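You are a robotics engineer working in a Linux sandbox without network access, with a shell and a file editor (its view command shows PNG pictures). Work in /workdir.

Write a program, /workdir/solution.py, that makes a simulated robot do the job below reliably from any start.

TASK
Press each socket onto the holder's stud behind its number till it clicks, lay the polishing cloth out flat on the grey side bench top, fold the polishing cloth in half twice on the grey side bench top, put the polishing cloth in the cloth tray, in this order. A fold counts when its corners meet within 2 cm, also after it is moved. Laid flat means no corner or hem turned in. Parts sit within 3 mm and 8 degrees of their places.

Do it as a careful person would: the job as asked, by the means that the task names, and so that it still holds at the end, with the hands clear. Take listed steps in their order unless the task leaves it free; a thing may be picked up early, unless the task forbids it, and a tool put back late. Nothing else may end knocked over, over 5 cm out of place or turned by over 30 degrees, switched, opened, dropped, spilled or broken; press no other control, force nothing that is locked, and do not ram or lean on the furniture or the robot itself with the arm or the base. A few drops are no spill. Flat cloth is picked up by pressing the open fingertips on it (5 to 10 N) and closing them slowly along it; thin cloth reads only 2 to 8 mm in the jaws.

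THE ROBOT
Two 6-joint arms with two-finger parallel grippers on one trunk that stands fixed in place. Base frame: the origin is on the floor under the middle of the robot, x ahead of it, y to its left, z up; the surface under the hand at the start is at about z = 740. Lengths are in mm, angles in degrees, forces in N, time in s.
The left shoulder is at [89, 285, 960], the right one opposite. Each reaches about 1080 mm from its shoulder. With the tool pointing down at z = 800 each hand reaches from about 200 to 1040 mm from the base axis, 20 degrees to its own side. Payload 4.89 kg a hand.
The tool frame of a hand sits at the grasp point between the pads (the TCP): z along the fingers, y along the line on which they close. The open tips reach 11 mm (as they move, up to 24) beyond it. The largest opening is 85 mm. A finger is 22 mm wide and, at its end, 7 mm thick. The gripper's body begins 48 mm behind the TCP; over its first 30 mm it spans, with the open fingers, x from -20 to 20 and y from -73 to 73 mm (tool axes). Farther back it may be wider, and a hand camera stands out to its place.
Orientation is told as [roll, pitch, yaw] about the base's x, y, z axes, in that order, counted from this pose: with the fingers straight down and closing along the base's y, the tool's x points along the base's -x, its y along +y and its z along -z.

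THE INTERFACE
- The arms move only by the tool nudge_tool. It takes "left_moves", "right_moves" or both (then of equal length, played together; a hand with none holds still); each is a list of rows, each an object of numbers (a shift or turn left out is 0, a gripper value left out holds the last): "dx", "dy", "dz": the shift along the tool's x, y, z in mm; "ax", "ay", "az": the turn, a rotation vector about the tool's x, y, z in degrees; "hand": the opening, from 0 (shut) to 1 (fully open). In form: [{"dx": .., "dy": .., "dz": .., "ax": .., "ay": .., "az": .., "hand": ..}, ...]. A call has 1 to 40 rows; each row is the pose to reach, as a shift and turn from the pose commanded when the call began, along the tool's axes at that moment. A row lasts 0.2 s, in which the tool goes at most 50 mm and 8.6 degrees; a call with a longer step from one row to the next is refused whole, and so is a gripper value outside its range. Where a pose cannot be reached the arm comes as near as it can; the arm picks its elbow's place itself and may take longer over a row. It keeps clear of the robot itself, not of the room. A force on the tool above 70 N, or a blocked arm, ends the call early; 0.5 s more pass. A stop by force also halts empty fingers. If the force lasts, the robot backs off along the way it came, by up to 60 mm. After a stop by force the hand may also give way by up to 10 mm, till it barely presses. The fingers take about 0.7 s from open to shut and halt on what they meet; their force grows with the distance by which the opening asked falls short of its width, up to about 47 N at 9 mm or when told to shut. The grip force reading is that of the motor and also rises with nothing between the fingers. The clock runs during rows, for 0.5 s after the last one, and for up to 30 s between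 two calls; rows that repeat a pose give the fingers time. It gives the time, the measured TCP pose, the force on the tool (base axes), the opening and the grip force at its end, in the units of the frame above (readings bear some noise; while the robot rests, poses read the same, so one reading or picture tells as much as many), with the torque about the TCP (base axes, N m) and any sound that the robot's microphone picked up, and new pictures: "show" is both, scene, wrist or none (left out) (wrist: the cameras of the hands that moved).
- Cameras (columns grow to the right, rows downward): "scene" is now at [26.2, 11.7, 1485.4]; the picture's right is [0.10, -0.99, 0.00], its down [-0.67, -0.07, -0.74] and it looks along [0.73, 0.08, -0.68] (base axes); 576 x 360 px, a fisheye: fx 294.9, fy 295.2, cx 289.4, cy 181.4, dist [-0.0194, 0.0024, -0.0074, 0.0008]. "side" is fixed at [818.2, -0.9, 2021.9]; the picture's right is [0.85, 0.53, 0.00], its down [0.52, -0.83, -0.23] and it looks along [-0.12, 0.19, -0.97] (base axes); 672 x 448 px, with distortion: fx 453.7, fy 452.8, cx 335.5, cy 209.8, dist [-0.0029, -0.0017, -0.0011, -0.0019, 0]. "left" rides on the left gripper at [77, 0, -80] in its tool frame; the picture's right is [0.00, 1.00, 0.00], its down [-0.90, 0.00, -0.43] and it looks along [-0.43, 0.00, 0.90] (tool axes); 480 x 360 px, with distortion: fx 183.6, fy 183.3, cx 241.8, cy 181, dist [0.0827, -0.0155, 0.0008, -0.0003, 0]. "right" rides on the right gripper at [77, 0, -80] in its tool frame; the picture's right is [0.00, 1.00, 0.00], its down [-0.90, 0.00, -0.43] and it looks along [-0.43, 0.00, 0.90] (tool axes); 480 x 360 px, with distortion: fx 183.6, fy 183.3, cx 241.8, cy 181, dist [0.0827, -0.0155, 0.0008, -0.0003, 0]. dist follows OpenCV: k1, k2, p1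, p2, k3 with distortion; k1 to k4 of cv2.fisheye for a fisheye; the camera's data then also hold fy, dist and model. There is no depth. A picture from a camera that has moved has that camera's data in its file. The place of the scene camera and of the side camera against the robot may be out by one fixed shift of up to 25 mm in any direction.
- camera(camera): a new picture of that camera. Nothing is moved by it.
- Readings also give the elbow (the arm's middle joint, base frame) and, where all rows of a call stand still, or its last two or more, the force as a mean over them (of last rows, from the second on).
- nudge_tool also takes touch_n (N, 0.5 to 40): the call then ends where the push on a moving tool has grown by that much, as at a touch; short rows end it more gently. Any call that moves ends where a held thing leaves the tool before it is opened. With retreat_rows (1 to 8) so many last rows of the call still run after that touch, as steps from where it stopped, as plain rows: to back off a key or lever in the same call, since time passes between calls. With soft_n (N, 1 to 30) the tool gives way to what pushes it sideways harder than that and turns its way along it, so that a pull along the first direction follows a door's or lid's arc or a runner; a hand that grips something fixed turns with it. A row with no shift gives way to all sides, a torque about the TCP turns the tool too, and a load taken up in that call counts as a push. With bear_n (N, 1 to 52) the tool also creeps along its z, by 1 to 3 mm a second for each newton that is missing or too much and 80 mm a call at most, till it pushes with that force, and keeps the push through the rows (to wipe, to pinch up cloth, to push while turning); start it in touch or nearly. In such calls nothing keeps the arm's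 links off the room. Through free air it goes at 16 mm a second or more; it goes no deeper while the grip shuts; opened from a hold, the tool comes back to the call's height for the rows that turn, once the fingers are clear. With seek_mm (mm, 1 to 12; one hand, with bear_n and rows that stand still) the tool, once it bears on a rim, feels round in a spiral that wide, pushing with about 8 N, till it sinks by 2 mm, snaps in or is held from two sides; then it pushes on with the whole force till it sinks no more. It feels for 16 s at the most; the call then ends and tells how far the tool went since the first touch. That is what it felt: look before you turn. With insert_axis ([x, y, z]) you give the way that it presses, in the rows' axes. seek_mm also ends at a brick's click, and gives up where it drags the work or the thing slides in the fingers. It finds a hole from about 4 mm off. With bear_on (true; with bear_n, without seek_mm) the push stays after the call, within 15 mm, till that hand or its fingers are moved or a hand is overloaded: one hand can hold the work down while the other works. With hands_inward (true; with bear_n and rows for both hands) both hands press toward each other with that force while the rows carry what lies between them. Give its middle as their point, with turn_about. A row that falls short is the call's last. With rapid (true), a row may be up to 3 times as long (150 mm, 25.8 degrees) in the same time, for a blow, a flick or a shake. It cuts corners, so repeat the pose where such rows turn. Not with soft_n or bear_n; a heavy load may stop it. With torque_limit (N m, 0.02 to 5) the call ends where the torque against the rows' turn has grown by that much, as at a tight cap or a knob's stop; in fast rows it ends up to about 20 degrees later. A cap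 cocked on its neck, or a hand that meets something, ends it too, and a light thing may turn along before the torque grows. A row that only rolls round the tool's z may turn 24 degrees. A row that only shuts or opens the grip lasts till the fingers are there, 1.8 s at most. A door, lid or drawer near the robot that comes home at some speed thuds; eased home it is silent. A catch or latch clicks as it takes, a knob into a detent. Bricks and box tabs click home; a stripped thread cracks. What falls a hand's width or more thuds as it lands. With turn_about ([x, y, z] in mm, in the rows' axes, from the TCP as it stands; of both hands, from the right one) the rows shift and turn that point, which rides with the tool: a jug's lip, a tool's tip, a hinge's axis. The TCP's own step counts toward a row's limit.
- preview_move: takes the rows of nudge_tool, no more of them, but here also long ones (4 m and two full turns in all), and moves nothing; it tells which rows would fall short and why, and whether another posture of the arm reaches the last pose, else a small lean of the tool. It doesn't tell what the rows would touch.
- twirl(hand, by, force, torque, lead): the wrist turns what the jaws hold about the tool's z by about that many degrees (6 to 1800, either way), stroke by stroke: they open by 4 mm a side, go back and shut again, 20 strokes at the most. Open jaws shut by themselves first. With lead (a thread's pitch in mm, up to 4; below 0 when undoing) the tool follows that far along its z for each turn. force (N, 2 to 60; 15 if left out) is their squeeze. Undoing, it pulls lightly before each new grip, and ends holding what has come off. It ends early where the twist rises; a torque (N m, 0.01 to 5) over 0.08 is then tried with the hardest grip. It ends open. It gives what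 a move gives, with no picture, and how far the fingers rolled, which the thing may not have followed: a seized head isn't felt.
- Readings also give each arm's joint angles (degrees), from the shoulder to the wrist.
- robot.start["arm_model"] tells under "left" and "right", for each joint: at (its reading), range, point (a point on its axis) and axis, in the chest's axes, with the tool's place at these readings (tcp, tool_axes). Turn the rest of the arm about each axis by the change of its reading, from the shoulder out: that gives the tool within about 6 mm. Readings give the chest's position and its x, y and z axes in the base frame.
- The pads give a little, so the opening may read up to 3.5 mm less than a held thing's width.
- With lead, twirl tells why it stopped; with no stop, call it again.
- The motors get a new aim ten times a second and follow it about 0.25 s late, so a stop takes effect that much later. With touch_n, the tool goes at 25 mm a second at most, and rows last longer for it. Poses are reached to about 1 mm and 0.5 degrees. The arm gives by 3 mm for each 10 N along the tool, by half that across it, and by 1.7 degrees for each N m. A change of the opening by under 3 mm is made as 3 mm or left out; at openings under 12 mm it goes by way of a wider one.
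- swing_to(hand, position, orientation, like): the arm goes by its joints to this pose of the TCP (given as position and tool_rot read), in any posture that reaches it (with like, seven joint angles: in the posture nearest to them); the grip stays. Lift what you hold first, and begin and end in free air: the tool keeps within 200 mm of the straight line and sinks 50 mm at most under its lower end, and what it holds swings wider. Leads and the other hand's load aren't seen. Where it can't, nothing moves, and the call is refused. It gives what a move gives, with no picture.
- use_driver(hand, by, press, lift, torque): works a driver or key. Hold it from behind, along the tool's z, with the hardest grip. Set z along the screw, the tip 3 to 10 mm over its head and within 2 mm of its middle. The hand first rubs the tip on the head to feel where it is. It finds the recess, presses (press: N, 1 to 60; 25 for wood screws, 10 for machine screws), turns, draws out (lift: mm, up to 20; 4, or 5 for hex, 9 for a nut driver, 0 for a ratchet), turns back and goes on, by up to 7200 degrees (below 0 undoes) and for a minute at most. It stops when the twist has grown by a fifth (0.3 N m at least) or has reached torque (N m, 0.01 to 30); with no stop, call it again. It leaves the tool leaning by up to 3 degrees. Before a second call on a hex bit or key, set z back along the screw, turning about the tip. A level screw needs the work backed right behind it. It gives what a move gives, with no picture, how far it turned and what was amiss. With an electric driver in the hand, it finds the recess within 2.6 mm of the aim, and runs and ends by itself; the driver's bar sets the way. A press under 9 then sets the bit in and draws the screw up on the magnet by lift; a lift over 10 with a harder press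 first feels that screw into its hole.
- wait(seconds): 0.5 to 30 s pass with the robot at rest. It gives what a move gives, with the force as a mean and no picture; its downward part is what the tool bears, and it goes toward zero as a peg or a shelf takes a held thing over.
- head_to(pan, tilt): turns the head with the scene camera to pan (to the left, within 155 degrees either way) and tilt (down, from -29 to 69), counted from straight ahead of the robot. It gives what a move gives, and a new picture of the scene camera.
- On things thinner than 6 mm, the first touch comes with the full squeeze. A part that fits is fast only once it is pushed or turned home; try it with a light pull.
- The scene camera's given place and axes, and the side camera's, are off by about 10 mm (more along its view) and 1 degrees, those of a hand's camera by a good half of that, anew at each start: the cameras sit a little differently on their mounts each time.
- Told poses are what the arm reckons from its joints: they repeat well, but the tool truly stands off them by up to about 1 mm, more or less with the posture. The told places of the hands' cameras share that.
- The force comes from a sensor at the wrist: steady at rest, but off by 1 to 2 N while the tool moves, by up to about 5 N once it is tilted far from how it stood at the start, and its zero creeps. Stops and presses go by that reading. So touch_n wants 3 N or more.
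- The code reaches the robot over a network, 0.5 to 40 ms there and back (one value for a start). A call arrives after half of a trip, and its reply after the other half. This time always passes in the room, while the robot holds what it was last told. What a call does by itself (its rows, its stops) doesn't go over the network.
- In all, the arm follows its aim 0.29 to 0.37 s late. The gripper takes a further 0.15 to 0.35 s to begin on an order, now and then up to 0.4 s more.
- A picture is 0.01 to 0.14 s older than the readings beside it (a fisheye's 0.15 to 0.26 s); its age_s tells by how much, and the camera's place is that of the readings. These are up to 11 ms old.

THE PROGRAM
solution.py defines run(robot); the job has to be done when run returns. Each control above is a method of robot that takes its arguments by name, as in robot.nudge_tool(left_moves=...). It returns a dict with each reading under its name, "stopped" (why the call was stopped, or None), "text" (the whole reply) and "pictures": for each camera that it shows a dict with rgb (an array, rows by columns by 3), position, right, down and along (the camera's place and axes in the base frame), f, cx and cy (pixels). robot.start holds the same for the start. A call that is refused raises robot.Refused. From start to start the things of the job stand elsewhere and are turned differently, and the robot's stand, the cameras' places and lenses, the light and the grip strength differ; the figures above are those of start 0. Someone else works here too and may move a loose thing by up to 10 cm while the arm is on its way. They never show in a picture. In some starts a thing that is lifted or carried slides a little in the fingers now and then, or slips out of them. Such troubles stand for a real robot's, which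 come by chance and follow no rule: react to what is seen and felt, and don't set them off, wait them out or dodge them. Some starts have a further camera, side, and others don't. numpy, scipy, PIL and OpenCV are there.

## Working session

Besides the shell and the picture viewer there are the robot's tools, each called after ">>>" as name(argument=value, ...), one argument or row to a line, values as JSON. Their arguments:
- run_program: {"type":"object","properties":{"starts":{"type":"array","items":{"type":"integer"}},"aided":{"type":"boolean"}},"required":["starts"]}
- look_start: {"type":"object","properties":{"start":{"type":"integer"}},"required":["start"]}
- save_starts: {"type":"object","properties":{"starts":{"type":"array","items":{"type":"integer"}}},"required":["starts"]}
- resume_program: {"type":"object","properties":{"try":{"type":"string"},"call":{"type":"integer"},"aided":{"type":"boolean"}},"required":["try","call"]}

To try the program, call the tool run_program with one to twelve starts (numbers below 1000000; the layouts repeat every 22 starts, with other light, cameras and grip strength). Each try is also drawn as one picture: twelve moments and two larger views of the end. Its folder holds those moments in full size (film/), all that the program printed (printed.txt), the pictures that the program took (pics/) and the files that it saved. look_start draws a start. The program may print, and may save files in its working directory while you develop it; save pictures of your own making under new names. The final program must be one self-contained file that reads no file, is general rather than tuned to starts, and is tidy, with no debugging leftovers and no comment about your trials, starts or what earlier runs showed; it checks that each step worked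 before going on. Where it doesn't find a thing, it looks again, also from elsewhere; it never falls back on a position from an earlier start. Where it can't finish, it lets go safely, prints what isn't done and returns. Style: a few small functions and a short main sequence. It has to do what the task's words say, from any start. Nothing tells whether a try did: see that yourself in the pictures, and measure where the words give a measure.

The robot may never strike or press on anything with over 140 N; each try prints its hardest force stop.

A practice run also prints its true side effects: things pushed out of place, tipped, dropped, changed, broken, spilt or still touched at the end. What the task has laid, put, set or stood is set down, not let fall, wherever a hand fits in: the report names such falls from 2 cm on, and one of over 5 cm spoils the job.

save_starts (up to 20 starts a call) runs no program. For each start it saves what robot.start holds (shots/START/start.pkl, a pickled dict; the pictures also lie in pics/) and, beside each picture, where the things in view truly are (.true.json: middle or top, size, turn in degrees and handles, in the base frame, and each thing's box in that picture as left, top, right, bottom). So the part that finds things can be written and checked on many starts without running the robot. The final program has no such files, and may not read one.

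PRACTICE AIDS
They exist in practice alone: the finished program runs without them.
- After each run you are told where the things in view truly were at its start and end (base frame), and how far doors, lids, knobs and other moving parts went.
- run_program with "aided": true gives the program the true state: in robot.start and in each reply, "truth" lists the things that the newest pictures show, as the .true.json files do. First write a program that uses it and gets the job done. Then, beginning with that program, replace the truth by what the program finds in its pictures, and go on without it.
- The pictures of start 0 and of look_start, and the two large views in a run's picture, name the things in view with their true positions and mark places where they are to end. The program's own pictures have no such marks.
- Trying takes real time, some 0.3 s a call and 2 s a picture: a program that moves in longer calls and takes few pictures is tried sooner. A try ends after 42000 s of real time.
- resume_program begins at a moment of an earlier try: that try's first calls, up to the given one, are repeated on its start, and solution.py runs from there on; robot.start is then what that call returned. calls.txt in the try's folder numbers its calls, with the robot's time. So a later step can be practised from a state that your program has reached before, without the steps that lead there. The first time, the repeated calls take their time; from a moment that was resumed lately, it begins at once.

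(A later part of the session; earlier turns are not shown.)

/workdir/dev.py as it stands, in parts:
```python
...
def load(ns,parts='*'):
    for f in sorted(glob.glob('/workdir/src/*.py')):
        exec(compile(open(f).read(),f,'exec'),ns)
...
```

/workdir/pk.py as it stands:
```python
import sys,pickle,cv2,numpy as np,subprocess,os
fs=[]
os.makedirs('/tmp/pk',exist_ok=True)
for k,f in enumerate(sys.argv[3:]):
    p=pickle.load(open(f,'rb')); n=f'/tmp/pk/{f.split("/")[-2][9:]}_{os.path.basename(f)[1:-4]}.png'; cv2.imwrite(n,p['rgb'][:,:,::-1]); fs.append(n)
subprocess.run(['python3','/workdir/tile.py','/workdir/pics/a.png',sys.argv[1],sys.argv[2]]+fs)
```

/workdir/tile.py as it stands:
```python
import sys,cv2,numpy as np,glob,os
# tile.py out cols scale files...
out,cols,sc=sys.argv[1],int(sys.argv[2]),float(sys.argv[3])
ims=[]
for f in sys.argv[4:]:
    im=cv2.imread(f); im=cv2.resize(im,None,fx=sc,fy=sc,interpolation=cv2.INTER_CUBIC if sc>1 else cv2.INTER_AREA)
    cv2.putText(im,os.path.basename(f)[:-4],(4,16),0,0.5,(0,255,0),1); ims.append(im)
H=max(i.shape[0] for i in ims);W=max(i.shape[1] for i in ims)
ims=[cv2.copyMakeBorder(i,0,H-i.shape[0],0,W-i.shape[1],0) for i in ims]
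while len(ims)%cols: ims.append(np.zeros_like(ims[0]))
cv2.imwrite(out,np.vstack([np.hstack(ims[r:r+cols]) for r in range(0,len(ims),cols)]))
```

```bash
cd /workdir; grep -n -i "above 70\|force on the tool\b.*N\|blocked" runs/057_start71/log.txt | grep -v "changed by as much" | cut -c1-420; echo; sed -n '/TOPPLED 11/,$p' runs/057_start71/log.txt | grep -v " camera \| travel " | cut -c1-260 | head -90
```

```text
295:#237 nudge_ put_sockets_on t=387.7 (4s) L[693.9,494.2,788.8] r[6,64,-115] F[0.5,1.2,-0.2] g21.7/44 stops so far: 1, the hardest at 137 N | stopped in row 8 (left hand): the force on the tool passed its limit at 137 N (the readings are from after the stop); the commanded pose is now the measured one

TOPPLED 11
TAKE [668.9, 402.0, 781.7] [669.0, 401.9, 781.7] 97.3 99.3 0
#247 nudge_ grip_at t=398.6 (1s) L[669.7,397.5,814.4] r[0,28,-90] F[1.0,0.3,0.4] g33.6/0 stops so far: 1, the hardest at 137 N
#248 nudge_ grip_at t=400.8 (2s) L[669.7,397.5,778.6] r[0,28,-90] F[1.0,0.1,0.2] g33.6/0 touch_n=6 stops so far: 1, the hardest at 137 N
#249 nudge_ grip_at t=402.0 (2s) L[669.7,397.5,778.7] r[0,28,-90] F[1.2,0.3,0.5] g22.0/44 stops so far: 1, the hardest at 137 N
#251 nudge_ put_sockets_on t=404.1 (3s) L[716.7,382.2,781.5] r[0,70,-106] F[2.4,1.7,-0.9] g22.0/43 stops so far: 1, the hardest at 137 N
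#252 nudge_ let_go t=405.1 (1s) L[716.6,382.1,780.5] r[0,70,-106] F[2.4,1.4,-0.2] g32.9/0 stops so far: 1, the hardest at 137 N
#253 nudge_ let_go t=406.3 (1s) L[716.2,383.1,845.7] r[0,70,-106] F[2.5,1.6,-0.3] g32.9/0 stops so far: 1, the hardest at 137 N
TOPPLED 15
STAND {}
SEEN 11 128.0 [712.1, 378.9, 754.7] 252
SEEN 15 124.1 [712.1, 378.9, 754.7] 252
NEXT 11 [712.1, 378.9, 754.7] 252
LYING 11 118.7 [712.1, 379.4, 754.7] 252
#265 nudge_ grip_lying t=442.7 (5s) L[714.5,384.5,878.5] r[0,0,72] F[0.0,0.3,0.7] g85.0/0 stops so far: 1, the hardest at 137 N
#266 nudge_ grip_at t=444.7 (1s) L[713.8,384.6,804.0] r[0,0,72] F[0.0,0.2,0.6] g42.3/0 stops so far: 1, the hardest at 137 N
#267 nudge_ grip_at t=446.9 (2s) L[714.4,384.6,768.7] r[0,0,72] F[0.1,0.0,0.7] g42.3/0 touch_n=6 stops so far: 1, the hardest at 137 N
#268 nudge_ grip_at t=448.9 (3s) L[714.3,384.6,768.7] r[0,0,72] F[-0.2,0.1,0.7] g21.7/44 stops so far: 1, the hardest at 137 N
#269 nudge_ swing_socket t=452.3 (5s) L[708.3,412.2,801.0] r[0,0,0] F[0.0,0.1,0.0] g21.7/44 stops so far: 1, the hardest at 137 N
#270 nudge_ set_down t=456.0 (5s) L[708.7,412.1,768.5] r[0,0,0] F[0.2,0.5,1.0] g21.7/44 touch_n=4 stops so far: 1, the hardest at 137 N | stopped in row 16 (left hand): the force on the tool changed by as much as was asked; the commanded pose now lies on the r
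#271 nudge_ let_go t=457.2 (2s) L[708.7,412.1,768.5] r[0,0,0] F[-0.2,0.1,1.2] g33.6/0 stops so far: 1, the hardest at 137 N
#272 nudge_ let_go t=458.4 (1s) L[707.9,411.8,833.6] r[0,0,0] F[0.1,-0.4,0.1] g33.6/0 stops so far: 1, the hardest at 137 N
STAND {}
SEEN 11 124.3 [704.8, 414.6, 754.7] 180
SEEN 15 122.8 [704.8, 414.6, 754.7] 180
NEXT 15 [704.8, 414.6, 754.7] 180
LYING 15 119.2 [701.7, 412.1, 754.7] 180
#289 nudge_ grip_lying t=508.2 (4s) L[694.0,411.6,880.8] r[0,-35,0] F[-0.1,1.3,1.0] g85.0/0 stops so far: 1, the hardest at 137 N
#290 nudge_ grip_at t=509.6 (1s) L[694.0,411.5,806.7] r[0,-35,0] F[-0.2,1.3,1.1] g42.3/0 stops so far: 1, the hardest at 137 N
#291 nudge_ grip_at t=511.8 (2s) L[693.8,411.6,770.6] r[0,-35,0] F[0.0,1.2,1.2] g42.3/0 touch_n=6 stops so far: 1, the hardest at 137 N
#292 nudge_ grip_at t=513.8 (3s) L[693.7,411.7,770.7] r[0,-35,0] F[0.1,1.1,1.3] g21.7/44 stops so far: 1, the hardest at 137 N
#293 nudge_ swing_socket t=518.4 (8s) L[703.0,433.8,790.8] r[0,55,-90] F[2.2,0.7,-0.7] g21.7/44 stops so far: 1, the hardest at 137 N
#294 nudge_ set_down t=521.1 (4s) L[703.4,433.9,771.6] r[0,55,-90] F[2.0,0.0,0.5] g21.7/44 touch_n=4 stops so far: 1, the hardest at 137 N | stopped in row 11 (left hand): the force on the tool changed by as much as was asked; the commanded pose now lies on th
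#295 nudge_ let_go t=522.3 (2s) L[703.4,433.9,771.6] r[0,55,-90] F[2.2,0.8,-0.1] g32.9/0 stops so far: 1, the hardest at 137 N
#296 nudge_ let_go t=523.5 (1s) L[702.9,434.1,836.8] r[0,55,-90] F[2.1,0.6,-0.4] g32.9/0 stops so far: 1, the hardest at 137 N
STAND {15: 0.98}
SEEN 11 118.3 [678.3, 499.9, 754.7] 234
NEXT 15 [703.4, 450.6, 781.7] None
TAKE [703.4, 450.5, 781.7] [703.6, 450.7, 781.7] 99.3 99.0 0
#317 nudge_ grip_at t=562.4 (1s) L[703.5,445.7,814.8] r[0,28,-90] F[0.8,-0.4,0.5] g33.9/0 stops so far: 1, the hardest at 137 N
#318 nudge_ grip_at t=564.6 (2s) L[703.6,445.8,778.6] r[0,28,-90] F[0.9,-0.1,0.4] g33.9/0 touch_n=6 stops so far: 1, the hardest at 137 N
#319 nudge_ grip_at t=565.9 (2s) L[703.7,445.8,778.7] r[0,28,-90] F[1.0,0.1,0.6] g21.7/44 stops so far: 1, the hardest at 137 N
#321 nudge_ carry t=568.7 (5s) L[786.1,315.0,803.2] r[0,28,-90] F[1.1,0.4,-0.5] g21.7/44 stops so far: 1, the hardest at 137 N
HELD [-0.4, 0.1, -0.2]
#323 nudge_ carry t=571.5 (6s) L[907.7,315.8,803.1] r[0,28,-90] F[0.6,0.1,-0.4] g21.7/44 stops so far: 1, the hardest at 137 N
#324 nudge_ feel_for_stud t=573.2 (6s) L[907.8,315.3,795.5] r[0,28,-90] F[1.2,-0.6,0.2] g21.7/43 touch_n=4 stops so far: 1, the hardest at 137 N | stopped in row 6 (left hand): the force on the tool changed by as much as was asked; the commanded pose now lies 
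#325 nudge_ feel_for_stud t=579.7 (22s) L[905.0,313.5,792.2] r[3,29,-89] F[1.2,-0.7,1.3] g21.7/44 bear_n=15 seek_mm=4 insert_axis=[-0.46792981426057334, 0.0015424612229997803, 0.8837642840370056] the left tool went since the first touch: [-2.8, -1.7, -3.3] | s
PROBE True 4.4
#326 nudge_ let_go t=580.9 (2s) L[905.0,313.5,792.1] r[3,29,-89] F[0.9,0.3,0.1] g32.9/0 stops so far: 1, the hardest at 137 N
#327 nudge_ let_go t=582.1 (1s) L[905.1,313.4,856.9] r[3,29,-89] F[0.9,0.2,0.3] g32.9/0 stops so far: 1, the hardest at 137 N
RIM 4 [-2.1, -0.7] 91.4
#330 nudge_ press_home t=585.1 (1s) L[905.2,317.1,831.5] r[0,28,-90] F[0.9,0.1,0.6] g10.8/0 stops so far: 1, the hardest at 137 N
#331 nudge_ press_home t=588.7 (8s) L[906.8,317.1,815.8] r[1,28,-90] F[0.8,0.5,3.7] g10.8/0 touch_n=40 heard: snap | stops so far: 1, the hardest at 137 N | stopped in row 15 (left hand): the force on the tool changed by as much as was asked; the commanded pos
TOP True [-0.2, -0.5, 0.0] [0.8, 0.5, 3.7]
#332 nudge_ press_home t=589.7 (2s) L[907.4,318.0,868.7] r[0,28,-90] F[1.3,-0.2,-0.1] g10.8/0 stops so far: 1, the hardest at 137 N
NEXT 11 [678.3, 499.9, 754.7] 234
LYING 11 99.2 [674.5, 502.0, 754.7] 228
#335 nudge_ grip_lying t=597.6 (4s) L[677.2,501.5,881.6] r[8,-9,47] F[0.3,0.1,0.3] g85.0/0 stops so far: 1, the hardest at 137 N
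#336 nudge_ grip_at t=599.6 (1s) L[677.3,501.3,807.8] r[8,-9,47] F[0.3,-0.1,0.6] g42.3/0 stops so far: 1, the hardest at 137 N
#337 nudge_ grip_at t=601.8 (2s) L[677.3,501.3,772.0] r[8,-9,47] F[0.4,-0.1,0.8] g42.3/0 touch_n=6 stops so far: 1, the hardest at 137 N
#338 nudge_ grip_at t=603.2 (2s) L[677.3,501.3,772.2] r[8,-9,47] F[0.2,0.0,0.8] g22.0/44 stops so far: 1, the hardest at 137 N
#339 nudge_ swing_socket t=606.2 (5s) L[704.7,408.8,804.9] r[8,-9,-1] F[-0.2,0.5,-0.1] g22.0/44 stops so far: 1, the hardest at 137 N
#340 nudge_ set_down t=609.9 (6s) L[704.3,408.9,772.3] r[8,-9,-1] F[-0.1,-0.1,1.3] g22.0/44 touch_n=4 stops so far: 1, the hardest at 137 N | stopped in row 16 (left hand): the force on the tool changed by as much as was asked; the commanded pose now lies on t
#341 nudge_ let_go t=611.1 (2s) L[704.3,408.9,772.3] r[8,-9,-1] F[0.2,0.1,0.5] g32.9/0 stops so far: 1, the hardest at 137 N
#342 nudge_ let_go t=612.3 (1s) L[704.1,408.7,836.9] r[8,-9,-1] F[0.1,-0.1,0.3] g32.9/0 stops so far: 1, the hardest at 137 N
STAND {}
SEEN 11 116.2 [705.1, 411.3, 754.7] 186
NEXT 11 [705.1, 411.3, 754.7] 186
LYING 11 113.9 [704.2, 411.9, 754.7] 180
#359 nudge_ grip_lying t=648.3 (4s) L[696.7,412.1,880.8] r[0,-35,0] F[0.2,1.3,0.8] g85.0/0 stops so far: 1, the hardest at 137 N
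#360 nudge_ grip_at t=650.3 (1s) L[697.1,411.9,806.5] r[0,-35,0] F[0.0,1.1,1.3] g42.3/0 stops so far: 1, the hardest at 137 N
#361 nudge_ grip_at t=652.5 (2s) L[697.1,412.0,770.8] r[0,-35,0] F[0.0,1.4,1.4] g42.3/0 touch_n=6 stops so far: 1, the hardest at 137 N
#362 nudge_ grip_at t=654.5 (2s) L[697.2,411.0,770.9] r[0,-35,0] F[0.0,1.2,1.3] g22.0/44 stops so far: 1, the hardest at 137 N
#363 nudge_ swing_socket t=659.1 (8s) L[703.8,434.1,791.0] r[0,55,-90] F[1.9,0.2,-0.5] g22.0/44 stops so far: 1, the hardest at 137 N
#364 nudge_ set_down t=661.8 (4s) L[704.2,434.5,770.6] r[0,55,-90] F[2.0,0.6,0.7] g22.0/44 touch_n=4 stops so far: 1, the hardest at 137 N | stopped in row 11 (left hand): the force on the tool changed by as much as was asked; the commanded pose now lies on th
#365 nudge_ let_go t=663.0 (1s) L[704.2,434.5,770.7] r[0,55,-90] F[1.9,0.8,0.1] g32.9/0 stops so far: 1, the hardest at 137 N
#366 nudge_ let_go t=664.2 (1s) L[703.2,434.2,836.1] r[0,55,-90] F[2.3,1.0,-0.4] g32.9/0 stops so far: 1, the hardest at 137 N
STAND {11: 0.96}
NEXT 11 [704.2, 451.0, 781.7] None
TAKE [704.3, 451.1, 781.7] [704.4, 451.1, 781.7] 98.4 99.4 0
#387 nudge_ grip_at t=685.9 (1s) L[703.5,445.8,815.0] r[0,28,-90] F[1.2,0.2,0.5] g33.9/0 stops so far: 1, the hardest at 137 N
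#388 nudge_ grip_at t=688.1 (2s) L[703.6,445.9,778.8] r[0,28,-90] F[0.9,0.2,0.8] g33.9/0 touch_n=6 stops so far: 1, the hardest at 137 N
#389 nudge_ grip_at t=689.3 (1s) L[703.6,445.9,778.9] r[0,28,-90] F[0.8,0.5,1.1] g22.0/44 stops so far: 1, the hardest at 137 N
#391 nudge_ carry t=691.4 (3s) L[784.9,429.0,803.1] r[0,28,-90] F[0.8,0.1,-0.5] g22.0/44 stops so far: 1, the hardest at 137 N
HELD [0.1, -0.1, 0.1]
#393 nudge_ carry t=693.1 (2s) L[784.8,370.0,803.2] r[0,28,-90] F[1.1,0.2,-0.2] g22.0/44 stops so far: 1, the hardest at 137 N
HELD [0.1, 0.1, 0.1]
#395 nudge_ carry t=698.7 (10s) L[906.3,481.1,803.5] r[0,28,-90] F[1.2,0.3,-0.7] g22.0/44 stops so far: 1, the hardest at 137 N
#396 nudge_ feel_for_stud t=700.6 (6s) L[906.8,481.2,795.0] r[0,28,-90] F[1.3,0.2,0.1] g22.0/44 touch_n=4 stops so far: 1, the hardest at 137 N | stopped in row 7 (left hand): the force on the tool changed by as much as was asked; the commanded pose now lies o
#397 nudge_ feel_for_stud t=707.7 (24s) L[908.5,481.7,792.2] r[-2,28,-92] F[1.1,0.2,1.2] g22.0/44 bear_n=15 seek_mm=4 insert_axis=[-0.47101188121941007, -2.7755575615628914e-17, 0.8821268660176679] the left tool went since the first touch: [1.2, 0.4, -1.9] | s
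```

```bash
cd /workdir && for s in 72 73 75 82 67; do echo == $s; grep "NEXT\|SEEN\|LYING\|TOPPLED\|BACK\|left the tool" runs/057_start$s/log.txt | sed -n '/TOPPLED 11/,$p' | sed 's/^#\([0-9]*\) nudge_ \([a-z_]*\).*/LOST#\1 \2/; s/, 755\.[0-9]//; s/\.[0-9]//g' | tr '\n' ';' | cut -c1-3800; echo; done
```

```text
== 72
TOPPLED 11;TOPPLED 15;SEEN 11 131 [593, 255] 258;SEEN 15 131 [593, 254] 258;NEXT 15 [593, 254] 258;LYING 15 125 [592, 253] 258;SEEN 11 126 [601, 309] 180;SEEN 15 123 [601, 309] 180;NEXT 11 [601, 309] 180;LYING 11 98 [554, 257] 246;SEEN 11 130 [555, 263] 234;SEEN 15 130 [555, 263] 234;NEXT 15 [555, 263] 234;LYING 15 126 [555, 262] 234;SEEN 11 110 [613, 362] 264;SEEN 15 106 [609, 364] 264;NEXT 11 [613, 362] 264;LYING 11 103 [615, 362] 264;SEEN 11 139 [607, 373] 180;SEEN 15 136 [606, 373] 180;NEXT 11 [607, 373] 180;LYING 11 139 [606, 372] 180;SEEN 11 136 [616, 400] 180;SEEN 15 134 [615, 400] 180;NEXT 11 [616, 400] 180;LYING 11 132 [613, 400] 180;SEEN 11 120 [605, 277] 174;SEEN 15 116 [605, 278] 180;NEXT 15 [605, 278] 180;LYING 15 113 [606, 277] 180;SEEN 11 133 [600, 409] 180;SEEN 15 128 [600, 409] 180;NEXT 15 [600, 409] 180;LYING 15 129 [603, 410] 180;SEEN 11 126 [647, 408] 156;SEEN 15 119 [649, 405] 156;NEXT 15 [649, 405] 156;LYING 15 114 [647, 409] 150;SEEN 11 120 [600, 271] 174;SEEN 15 113 [600, 271] 180;NEXT 11 [600, 271] 174;LYING 11 114 [600, 271] 180;SEEN 11 121 [600, 272] 174;SEEN 15 115 [600, 271] 180;NEXT 15 [600, 271] 180;LYING 15 114 [602, 271] 180;SEEN 11 119 [600, 272] 174;SEEN 15 113 [599, 270] 180;NEXT 15 [599, 270] 180;LYING 15 111 [602, 272] 174;SEEN 11 110 [592, 201] 192;SEEN 15 106 [589, 203] 192;NEXT 11 [592, 201] 192;LYING 11 112 [589, 201] 192;SEEN 11 125 [499, 466] 186;SEEN 15 131 [499, 464] 192;NEXT 11 [499, 466] 186;LYING 11 120 [500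, 470] 192;LOST#567 let_go;SEEN 11 125 [502, 474] 192;SEEN 15 123 [502, 474] 192;NEXT 11 [502, 474] 192;LYING 11 116 [500, 473] 186;LOST#588 let_go;SEEN 11 120 [499, 473] 192;SEEN 15 121 [499, 473] 186;NEXT 11 [499, 473] 192;LYING 11 120 [500, 479] 192;LOST#609 let_go;SEEN 11 123 [502, 482] 192;SEEN 15 123 [499, 475] 186;NEXT 15 [499, 475] 186;LYING 15 117 [500, 481] 186;LOST#630 let_go;SEEN 11 121 [498, 482] 192;SEEN 15 121 [498, 482] 186;NEXT 11 [498, 482] 192;LYING 11 120 [500, 487] 192;LOST#651 let_go;SEEN 11 125 [502, 489] 192;SEEN 15 124 [502, 489] 192;NEXT 15 [502, 489] 192;LYING 15 118 [499, 488] 186;LOST#672 let_go;SEEN 11 124 [502, 491] 192;SEEN 15 122 [502, 491] 192;NEXT 15 [502, 491] 192;LYING 15 118 [500, 490] 186;SEEN 11 124 [504, 493] 192;SEEN 15 122 [499, 488] 186;NEXT 15 [499, 488] 186;LYING 15 118 [501, 492] 186;LOST#714 let_go;SEEN 11 123 [504, 495] 192;SEEN 15 124 [501, 489] 186;NEXT 15 [501, 489] 186;LYING 15 118 [502, 494] 186;LOST#735 let_go;SEEN 11 123 [504, 497] 186;SEEN 15 123 [501, 490] 186;NEXT 15 [501, 490] 186;LYING 15 115 [502, 495] 186;LOST#756 let_go;SEEN 11 122 [505, 498] 186;SEEN 15 121 [501, 492] 186;NEXT 11 [505, 498] 186;LYING 11 119 [502, 495] 186;LOST#777 let_go;SEEN 11 124 [505, 498] 186;SEEN 15 122 [506, 498] 192;NEXT 11 [505, 498] 186;LYING 11 116 [503, 496] 186;SEEN 11 123 [505, 499] 186;SEEN 15 122 [502, 493] 186;NEXT 11 [505, 499] 186;LYING 11 118 [503, 497] 186;LOST#819 let_go;SEEN 11 123 [506, 499] 192;SEEN 15 122 [507, 499] 192;NEXT 11 [506, 499] 192;LYING 11 115 [503, 499] 180;SEEN 11 125 [502, 505] 180;SEEN 15 123 [502, 505] 180;NEXT 11 [502, 505] 180;LYING 11 118 [504, 500] 186;SEEN 11 123 [507, 503] 186;SEEN 15 122 [507, 503] 186;NEXT 11 [507, 503] 186;LYING 11 117 [503, 502] 180;SEEN 11 125 [503, 505] 180;SEEN 15 123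 [507, 505] 186;NEXT 15 [507, 505] 186;LYING 15 117 [504, 504] 180;SEEN 11 124 [508, 507] 186;SEEN 15 122 [508, 507] 192;NEXT 15 [508, 507] 192;LYING 15 117 [504, 506] 180;SEEN 11 123 [503, 507] 186;SEEN 15 125 [504, 506] 180;NEXT 15 [504, 506] 180;LYING 15 118 [505, 508] 180;SEEN 11 122 [503, 508] 186;SEEN 15 122 [503, 508] 186;NEXT 11 [503, 508] 186;LYING 11 116 [506, 508] 186;SEEN 11 126 [508, 511] 186;SEEN 15 124 [509, 511] 186;NEXT 11 [508, 511] 186;LYING 11 117 [505, 510] 180;SEEN 11 124 [509, 513] 186;SEEN 1

== 73
TOPPLED 11;TOPPLED 15;SEEN 17 138 [692, 304, 756] 318;SEEN 11 126 [631, 342] 270;SEEN 14 120 [723, 483] 342;SEEN 15 130 [631, 342] 270;NEXT 14 [723, 483] 342;LYING 14 123 [722, 483] 336;SEEN 17 139 [692, 305, 756] 318;SEEN 11 129 [626, 338] 264;SEEN 14 121 [719, 483] 336;SEEN 15 130 [631, 343] 264;NEXT 24 [679, 279, 782] None;NEXT 21 [696, 467, 782] None;NEXT 11 [626, 338] 264;LYING 11 118 [626, 343] 270;SEEN 17 140 [710, 311, 756] 312;SEEN 11 127 [649, 358] 180;SEEN 14 127 [738, 474] 324;SEEN 15 125 [649, 357] 180;NEXT 14 [738, 474] 324;LYING 14 125 [736, 474] 318;SEEN 17 132 [708, 310, 756] 312;SEEN 11 125 [646, 356] 180;SEEN 14 132 [624, 388] 198;SEEN 15 119 [646, 355] 180;NEXT 15 [646, 355] 180;LYING 15 125 [648, 356] 180;SEEN 17 133 [711, 310, 756] 318;SEEN 11 124 [705, 396] 300;SEEN 14 134 [631, 388] 222;SEEN 15 123 [705, 392] 306;NEXT 17 [711, 310, 756] 318;LYING 17 133 [707, 312, 756] 312;SEEN 17 132 [647, 361, 756] 180;SEEN 11 126 [710, 391] 300;SEEN 14 133 [627, 389] 222;SEEN 15 125 [705, 393] 306;NEXT 11 [710, 391] 300;LYING 11 123 [708, 395] 300;SEEN 17 129 [648, 359, 756] 180;SEEN 11 118 [651, 243] 186;SEEN 14 135 [627, 388] 222;SEEN 15 118 [648, 241] 180;NEXT 15 [648, 241] 180;LYING 15 115 [648, 244] 180;SEEN 17 135 [653, 305, 756] 180;SEEN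 11 135 [658, 381] 210;SEEN 14 133 [634, 395] 234;SEEN 15 132 [657, 382] 204;NEXT 11 [658, 381] 210;LYING 11 122 [659, 382] 210;SEEN 17 134 [652, 304, 756] 180;SEEN 11 130 [660, 382] 216;SEEN 14 137 [633, 393] 234;SEEN 15 133 [660, 382] 216;NEXT 11 [660, 382] 216;LYING 11 127 [660, 382] 216;SEEN 17 135 [652, 304, 756] 186;SEEN 11 132 [660, 382] 216;SEEN 14 136 [633, 394] 234;SEEN 15 134 [660, 382] 216;NEXT 15 [660, 382] 216;LYING 15 126 [660, 381] 216;SEEN 17 131 [653, 304, 756] 186;SEEN 11 130 [660, 382] 216;SEEN 14 135 [633, 393] 234;SEEN 15 133 [660, 382] 216;NEXT 15 [660, 382] 216;LYING 15 128 [660, 381] 216;SEEN 17 133 [651, 304, 756] 180;SEEN 11 132 [659, 382] 216;SEEN 14 136 [634, 390] 234;SEEN 15 133 [659, 382] 216;NEXT 14 [634, 390] 234;LYING 14 132 [634, 390] 234;SEEN 17 136 [652, 304, 756] 186;SEEN 11 127 [661, 380] 216;SEEN 14 134 [632, 392] 234;SEEN 15 129 [661, 380] 216;NEXT 14 [632, 392] 234;LYING 14 130 [634, 391] 234;SEEN 17 136 [652, 304, 756] 180;SEEN 11 129 [660, 380] 222;SEEN 14 135 [632, 392] 234;SEEN 15 132 [660, 381] 222;NEXT 17 [652, 304, 756] 180;LYING 17 138 [654, 306, 756] 180;SEEN 17 144 [652, 322, 756] 180;SEEN 11 137 [659, 381] 216;SEEN 14 134 [633, 392] 234;SEEN 15 135 [659, 382] 216;NEXT 17 [652, 322, 756] 180;LYING 17 141 [649, 323, 756] 174;SEEN 11 120 [669, 432] 162;SEEN 14 137 [624, 398] 264;SEEN 15 120 [664, 432] 162;NEXT 17 [655, 399, 782] None;NEXT 15 [664, 432] 162;LYING 15 116 [665, 430] 162;SEEN 11 121 [650, 360] 180;SEEN 14 138 [626, 402] 264;SEEN 15 119 [650, 359] 180;NEXT 15 [650, 359] 180;LYING 15 118 [653, 360] 180;SEEN 11 112 [633, 445] 228;SEEN 14 136 [621, 400] 270;NEXT 15 [649, 399, 782] None;NEXT 11 [633, 445] 228;LYING 11 102 [634, 447] 228;SEEN 11 112 [649, 360] 180;SEEN 14 136 [622, 401] 270;NEXT 11 [649, 360] 180;LYING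 11 109 [651, 361] 180;SEEN 14 137 [612, 399] 270;NEXT 11 [647, 400, 782] None;NEXT 14 [612, 399] 270;LYING 14 133 [613, 400] 264;SEEN 14 130 [650, 343] 186;NEXT 14 [650, 343] 186;LYING 14 134 [651, 345] 180;NEXT 14 [653, 400, 782] None;

== 75
TOPPLED 11;TOPPLED 15;SEEN 11 132 [641, 283, 756] 270;SEEN 15 131 [641, 283, 756] 270;NEXT 11 [641, 283, 756] 270;LYING 11 133 [640, 280, 756] 270;SEEN 11 130 [652, 308, 756] 180;SEEN 15 127 [653, 308, 756] 180;NEXT 15 [653, 308, 756] 180;LYING 15 130 [654, 309, 756] 180;SEEN 11 117 [612, 365, 756] 276;NEXT 15 [654, 349, 783] None;SEEN 11 119 [613, 365, 756] 276;NEXT 15 [653, 349, 783] None;BACK 21;SEEN 11 118 [613, 364, 756] 276;NEXT 15 [653, 349, 783] None;SEEN 11 117 [612, 365, 756] 276;NEXT 15 [652, 349, 783] None;SEEN 11 116 [612, 365, 756] 276;NEXT 15 [652, 349, 783] None;SEEN 11 117 [612, 365, 756] 276;NEXT 15 [652, 349, 783] None;SEEN 11 117 [613, 365, 756] 276;NEXT 15 [652, 349, 783] None;BACK 21;SEEN 11 118 [613, 364, 756] 276;NEXT 15 [655, 346, 783] None;NEXT 11 [613, 364, 756] 276;LYING 11 112 [613, 364, 756] 276;SEEN 11 114 [653, 306, 756] 180;NEXT 11 [653, 306, 756] 180;LYING 11 110 [654, 306, 756] 180;NEXT 11 [654, 349, 783] None;

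== 82
TOPPLED 11;TOPPLED 15;SEEN 11 126 [559, 403] 234;SEEN 19 127 [556, 444, 757] 282;SEEN 15 124 [559, 403] 234;NEXT 11 [559, 403] 234;LYING 11 116 [559, 405] 234;SEEN 11 128 [604, 411] 180;SEEN 19 133 [559, 448, 757] 294;SEEN 15 124 [604, 411] 180;NEXT 15 [604, 411] 180;LYING 15 118 [602, 409] 180;SEEN 11 113 [623, 507] 252;SEEN 19 134 [553, 450, 757] 288;NEXT 15 [602, 449, 782] None;SEEN 11 112 [625, 505] 252;SEEN 19 131 [553, 450, 757] 288;NEXT 15 [602, 449, 782] None;SEEN 11 112 [624, 507] 252;SEEN 19 128 [549, 447, 757] 288;NEXT 15 [602, 449, 782] None;NEXT 19 [549, 447, 757] 288;LYING 19 130 [547, 447, 757] 282;SEEN 11 109 [624, 513] 252;SEEN 19 132 [602, 408, 757] 180;NEXT 11 [624, 513] 252;LYING 11 102 [624, 513] 252;SEEN 11 122 [607, 416] 180;SEEN 19 119 [602, 400, 757] 174;NEXT 11 [607, 416] 180;LYING 11 112 [596, 409] 180;SEEN 11 117 [610, 417] 180;SEEN 19 122 [602, 401, 757] 174;NEXT 11 [610, 417] 180;LYING 11 111 [595, 410] 180;SEEN 11 120 [611, 417] 180;SEEN 19 120 [603, 401, 757] 174;NEXT 19 [603, 401, 757] 174;LYING 19 96 [598, 408, 757] 186;SEEN 11 111 [636, 320] 336;NEXT 19 [601, 450, 782] None;NEXT 11 [636, 320] 336;LYING 11 108 [635, 322] 330;SEEN 11 108 [605, 410] 240;NEXT 11 [605, 410] 240;LYING 11 104 [604, 410] 240;SEEN 11 110 [600, 412] 180;NEXT 11 [600, 412] 180;LYING 11 107 [602, 411] 180;NEXT 11 [601, 449, 782] None;

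== 67
TOPPLED 11;TOPPLED 15;SEEN 11 111 [700, 363] 240;SEEN 13 132 [747, 377] 108;SEEN 15 111 [700, 363] 240;NEXT 13 [747, 377] 108;LYING 13 134 [745, 383] 108;SEEN 11 119 [700, 358] 240;SEEN 13 144 [745, 382] 108;SEEN 15 119 [701, 360] 240;NEXT 11 [700, 358] 240;LYING 11 120 [700, 357] 240;SEEN 11 123 [702, 414] 180;SEEN 13 140 [746, 379] 108;SEEN 15 119 [705, 409] 174;NEXT 15 [705, 409] 174;LYING 15 121 [705, 414] 186;SEEN 11 109 [742, 389] 276;SEEN 13 145 [746, 378] 108;NEXT 15 [705, 449, 782] None;NEXT 13 [746, 378] 108;LYING 13 132 [745, 382] 108;SEEN 11 110 [690, 473] 252;SEEN 13 133 [704, 406] 180;NEXT 13 [704, 406] 180;LYING 13 131 [705, 409] 180;SEEN 11 111 [688, 475] 240;NEXT 13 [705, 449, 782] None;NEXT 11 [688, 475] 240;LYING 11 102 [687, 476] 240;SEEN 11 110 [701, 412] 186;NEXT 11 [701, 412] 186;LYING 11 110 [703, 412] 180;NEXT 11 [705, 449, 782] None;
```

```bash
cd /workdir && awk '/^#5(4[0-9]|5[0-9]|6[0-9]) /||/^#58[3-9] /' runs/057_start72/log.txt | grep -v " travel " | cut -c1-330; echo; sed -n '/TOPPLED 15/,$p' runs/057_start75/log.txt | grep -v " camera \| travel " | cut -c1-200 | sed -n 25,75p; ls runs/057_start72/p5[4-9]*
```

```text
#540 nudge_ grip_at t=1215.1 (2s) L[593.1,202.8,804.6] r[0,0,12] F[0.7,0.3,-0.8] g42.5/0 
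#541 nudge_ grip_at t=1217.3 (2s) L[592.9,203.1,768.9] r[0,0,12] F[0.6,0.8,-0.9] g42.5/0 touch_n=6 
#542 nudge_ grip_at t=1223.0 (9s) L[592.8,202.8,769.3] r[0,0,12] F[0.8,0.7,-1.3] g24.0/40 
#543 nudge_ swing_socket t=1225.4 (5s) L[605.5,311.1,827.9] r[0,0,0] F[0.4,-0.3,-2.2] g21.6/41 
#544 nudge_ set_down t=1230.9 (9s) L[606.1,310.6,773.2] r[0,0,0] F[1.2,0.9,-1.1] g21.6/41 touch_n=4 stopped in row 25 (left hand): the force on the tool changed by as much as was asked; the commanded pose now lies on the row's line, as far along as the tool got
#545 nudge_ let_go t=1232.1 (2s) L[606.1,310.6,773.1] r[0,0,0] F[1.0,0.9,-1.1] g32.9/0 
#546 nudge_ let_go t=1233.4 (1s) L[606.1,311.0,838.2] r[0,0,0] F[0.9,0.3,-1.7] g32.9/0 
#548 camera look t=None (1s) camera=left 
#550 camera look t=None (1s) camera=left 
#552 camera look t=None (1s) camera=left 
#554 camera look t=None (1s) camera=left 
#556 camera look t=None (1s) camera=left 
#558 camera look t=None (1s) camera=left 
#560 camera look t=None (1s) camera=left 
#562 camera look t=None (1s) camera=left 
#563 nudge_ grip_lying t=1282.7 (4s) L[505.0,458.3,891.2] r[28,-6,11] F[-0.2,0.0,-1.4] g85.2/0 
#564 nudge_ grip_at t=1284.8 (2s) L[505.3,458.4,817.4] r[28,-6,11] F[-0.4,-0.5,-1.0] g41.5/0 
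#565 nudge_ grip_at t=1287.0 (2s) L[505.4,458.6,781.7] r[28,-6,11] F[-0.1,-0.4,-0.4] g41.5/0 touch_n=6 
#566 nudge_ grip_at t=1288.7 (2s) L[505.9,457.4,785.3] r[28,-6,11] F[0.2,-3.3,10.0] g0.0/31 
#567 nudge_ let_go t=1289.8 (2s) L[505.0,458.6,836.3] r[28,-6,11] F[-0.4,0.2,-1.9] g0.0/29 stopped in row 3 (left hand): the held thing left the tool; the commanded pose is now the measured one
#569 camera look t=None (1s) camera=left 
#583 camera look t=None (1s) camera=left 
#584 nudge_ grip_lying t=1341.6 (4s) L[504.4,459.9,890.5] r[28,-3,6] F[-0.3,0.0,-1.6] g85.2/0 
#585 nudge_ grip_at t=1343.7 (2s) L[504.1,460.1,815.9] r[28,-3,5] F[-0.6,-0.3,-1.0] g42.5/0 
#586 nudge_ grip_at t=1345.9 (2s) L[504.3,459.9,780.3] r[28,-3,5] F[0.1,0.0,-1.0] g42.5/0 touch_n=6 
#587 nudge_ grip_at t=1347.6 (3s) L[504.3,458.6,784.6] r[28,-3,5] F[-2.6,-2.7,12.4] g0.0/31 
#588 nudge_ let_go t=1348.6 (2s) L[504.4,459.8,834.9] r[28,-3,5] F[-0.1,-0.1,-1.2] g0.0/29 stopped in row 3 (left hand): the held thing left the tool; the commanded pose is now the measured one

#294 nudge_ set_down t=547.7 (4s) L[653.8,333.8,772.5] r[0,55,-91] F[-2.7,0.1,0.6] g21.6/45 touch_n=4 stopped in row 11 (left hand): the force on the tool changed by as much as was asked; the commande
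#295 nudge_ let_go t=548.9 (2s) L[653.9,333.8,772.5] r[0,55,-91] F[-2.9,-0.2,0.0] g32.8/0 
#296 nudge_ let_go t=550.2 (1s) L[652.6,333.8,837.0] r[0,55,-91] F[-2.6,-0.2,-0.4] g32.8/0 
STAND {15: 0.97}
SEEN 11 117.9 [612.9, 365.2, 756.6] 276
NEXT 15 [654.2, 349.4, 783.6] None
TAKE [654.1, 349.4, 783.6] [650.6, 351.6, 783.6] 93.4 -4.2 65
STAND {15: 0.96}
SEEN 11 119.4 [613.1, 365.4, 756.6] 276
NEXT 15 [653.9, 349.5, 783.6] None
TAKE [655.7, 350.7, 779.6] [651.9, 351.1, 779.6] 91.3 31.7 65
#337 nudge_ grip_at t=626.7 (2s) L[658.0,349.1,816.6] r[0,28,-25] F[-0.5,-0.6,1.0] g34.4/0 
#338 nudge_ grip_at t=629.0 (2s) L[658.0,349.1,780.9] r[0,28,-25] F[0.0,-0.4,1.1] g34.4/0 touch_n=6 
#339 nudge_ grip_at t=630.5 (2s) L[658.0,349.1,780.9] r[0,28,-25] F[-0.1,-0.4,1.5] g21.6/46 
#341 nudge_ carry t=634.2 (6s) L[737.9,216.4,810.2] r[0,28,-90] F[-1.5,-0.8,-0.2] g21.6/46 
HELD [-1.3, 0.2, -0.7]
BACK 21.6
#343 nudge_ carry t=637.8 (6s) L[656.5,348.5,809.7] r[0,28,-25] F[-0.6,0.0,0.5] g21.6/46 
#344 nudge_ set_down t=641.1 (5s) L[656.8,348.3,780.7] r[0,28,-25] F[-0.3,-0.4,1.3] g21.6/46 touch_n=4 stopped in row 14 (left hand): the force on the tool changed by as much as was asked; the command
#345 nudge_ let_go t=642.4 (1s) L[656.8,348.3,780.7] r[0,28,-25] F[-0.2,-0.4,0.9] g32.4/0 
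#346 nudge_ let_go t=643.6 (1s) L[656.1,348.5,845.3] r[0,28,-25] F[-0.5,-0.4,0.0] g32.4/0 
STAND {15: 0.98}
SEEN 11 118.7 [613.2, 364.9, 756.6] 276
NEXT 15 [653.1, 349.3, 783.6] None
TAKE [653.0, 349.4, 783.6] [649.5, 351.1, 783.6] 95.1 22.1 65
STAND {15: 0.97}
SEEN 11 117.0 [612.7, 365.5, 756.6] 276
NEXT 15 [652.7, 349.2, 783.6] None
TAKE [654.4, 350.4, 779.6] [650.1, 351.0, 779.6] 92.2 1.3 65
STAND {15: 0.97}
SEEN 11 116.8 [612.5, 365.5, 756.6] 276
NEXT 15 [652.6, 349.3, 783.6] None
TAKE [653.0, 349.4, 783.6] [649.6, 351.3, 783.6] 91.1 6.8 65
STAND {15: 0.97}
SEEN 11 117.8 [612.8, 365.5, 756.6] 276
NEXT 15 [652.5, 349.4, 783.6] None
TAKE [653.2, 349.2, 783.6] [649.8, 351.5, 783.6] 98.5 26.1 65
STAND {15: 0.97}
SEEN 11 117.4 [613.4, 365.6, 756.6] 276
NEXT 15 [652.6, 349.5, 783.6] None
TAKE [653.2, 349.2, 783.6] [650.3, 351.2, 783.6] 92.0 30.9 65
#447 nudge_ grip_at t=829.5 (2s) L[656.4,348.2,816.6] r[0,28,-25] F[0.2,-0.7,0.9] g34.0/0 
#448 nudge_ grip_at t=831.7 (2s) L[656.5,348.2,780.5] r[0,28,-25] F[-0.1,-0.4,1.1] g34.0/0 touch_n=6 
#449 nudge_ grip_at t=833.2 (2s) L[656.5,348.1,780.5] r[0,28,-25] F[0.0,-0.7,1.2] g21.6/46 
#451 nudge_ carry t=836.9 (5s) L[737.6,211.1,805.5] r[0,28,-90] F[-1.2,-0.5,-0.7] g21.6/46 
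HELD [-4.8, -0.9, -2.6]
BACK 21.6
#453 nudge_ carry t=840.5 (5s) L[659.7,345.2,805.4] r[0,28,-25] F[0.1,-0.6,0.6] g21.6/46 
#454 nudge_ set_down t=843.5 (4s) L[659.7,345.5,780.6] r[0,28,-25] F[-0.2,-0.9,1.2] g21.6/45 touch_n=4 stopped in row 13 (left hand): the force on the tool changed by as much as was asked; the command
#455 nudge_ let_go t=844.8 (1s) L[659.7,345.5,780.5] r[0,28,-25] F[-0.5,-0.5,0.8] g32.4/0 
#456 nudge_ let_go t=846.0 (1s) L[659.7,345.6,845.5] r[0,28,-25] F[-0.2,-0.3,0.3] g32.8/0 
runs/057_start72/p548_left.pkl
runs/057_start72/p550_left.pkl
runs/057_start72/p552_left.pkl
runs/057_start72/p554_left.pkl
runs/057_start72/p556_left.pkl
runs/057_start72/p558_left.pkl
runs/057_start72/p560_left.pkl
runs/057_start72/p562_left.pkl
runs/057_start72/p569_left.pkl
runs/057_start72/p571_left.pkl
runs/057_start72/p573_left.pkl
runs/057_start72/p575_left.pkl
runs/057_start72/p577_left.pkl
runs/057_start72/p579_left.pkl
runs/057_start72/p581_left.pkl
runs/057_start72/p583_left.pkl
runs/057_start72/p590_left.pkl
runs/057_start72/p592_left.pkl
runs/057_start72/p594_left.pkl
runs/057_start72/p596_left.pkl
runs/057_start72/p598_left.pkl
```

```bash
cd /workdir && n=$(grep -n "^TAKE \[654.1" -B3 runs/057_start75/log.txt | grep -o "#[0-9]* camera" | tr -dc '0-9\n' | tail -1); echo $n; python pk.py 2 2 runs/057_start72/p562_left.pkl runs/057_start72/p583_left.pkl runs/057_start75/p$((n-2))_left.pkl runs/057_start75/p${n}_left.pkl; python - <<'E'
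import pickle,t23
for n in (562,583):
    p=pickle.load(open(f'/workdir/runs/057_start72/p{n}_left.pkl','rb')); print([(t['name'],t['centre'],t['yaw'],t['tilt']) for t in p['truth'] if t['name'].split()[0] in('eleven','fifteen','draining')])
E
```

```text
316
[('eleven millimetre socket', [603.0, 311.0, 755.0], 90.0, 90), ('fifteen millimetre socket', [501.0, 471.0, 755.0], -78.0, 90), ('draining pan', [571.0, 341.0, 746.0], -78.0, 0)]
[('eleven millimetre socket', [603.0, 312.0, 755.0], 90.0, 90), ('fifteen millimetre socket', [501.0, 474.0, 755.0], -79.0, 90), ('draining pan', [571.0, 344.0, 746.0], -78.0, 0)]
```

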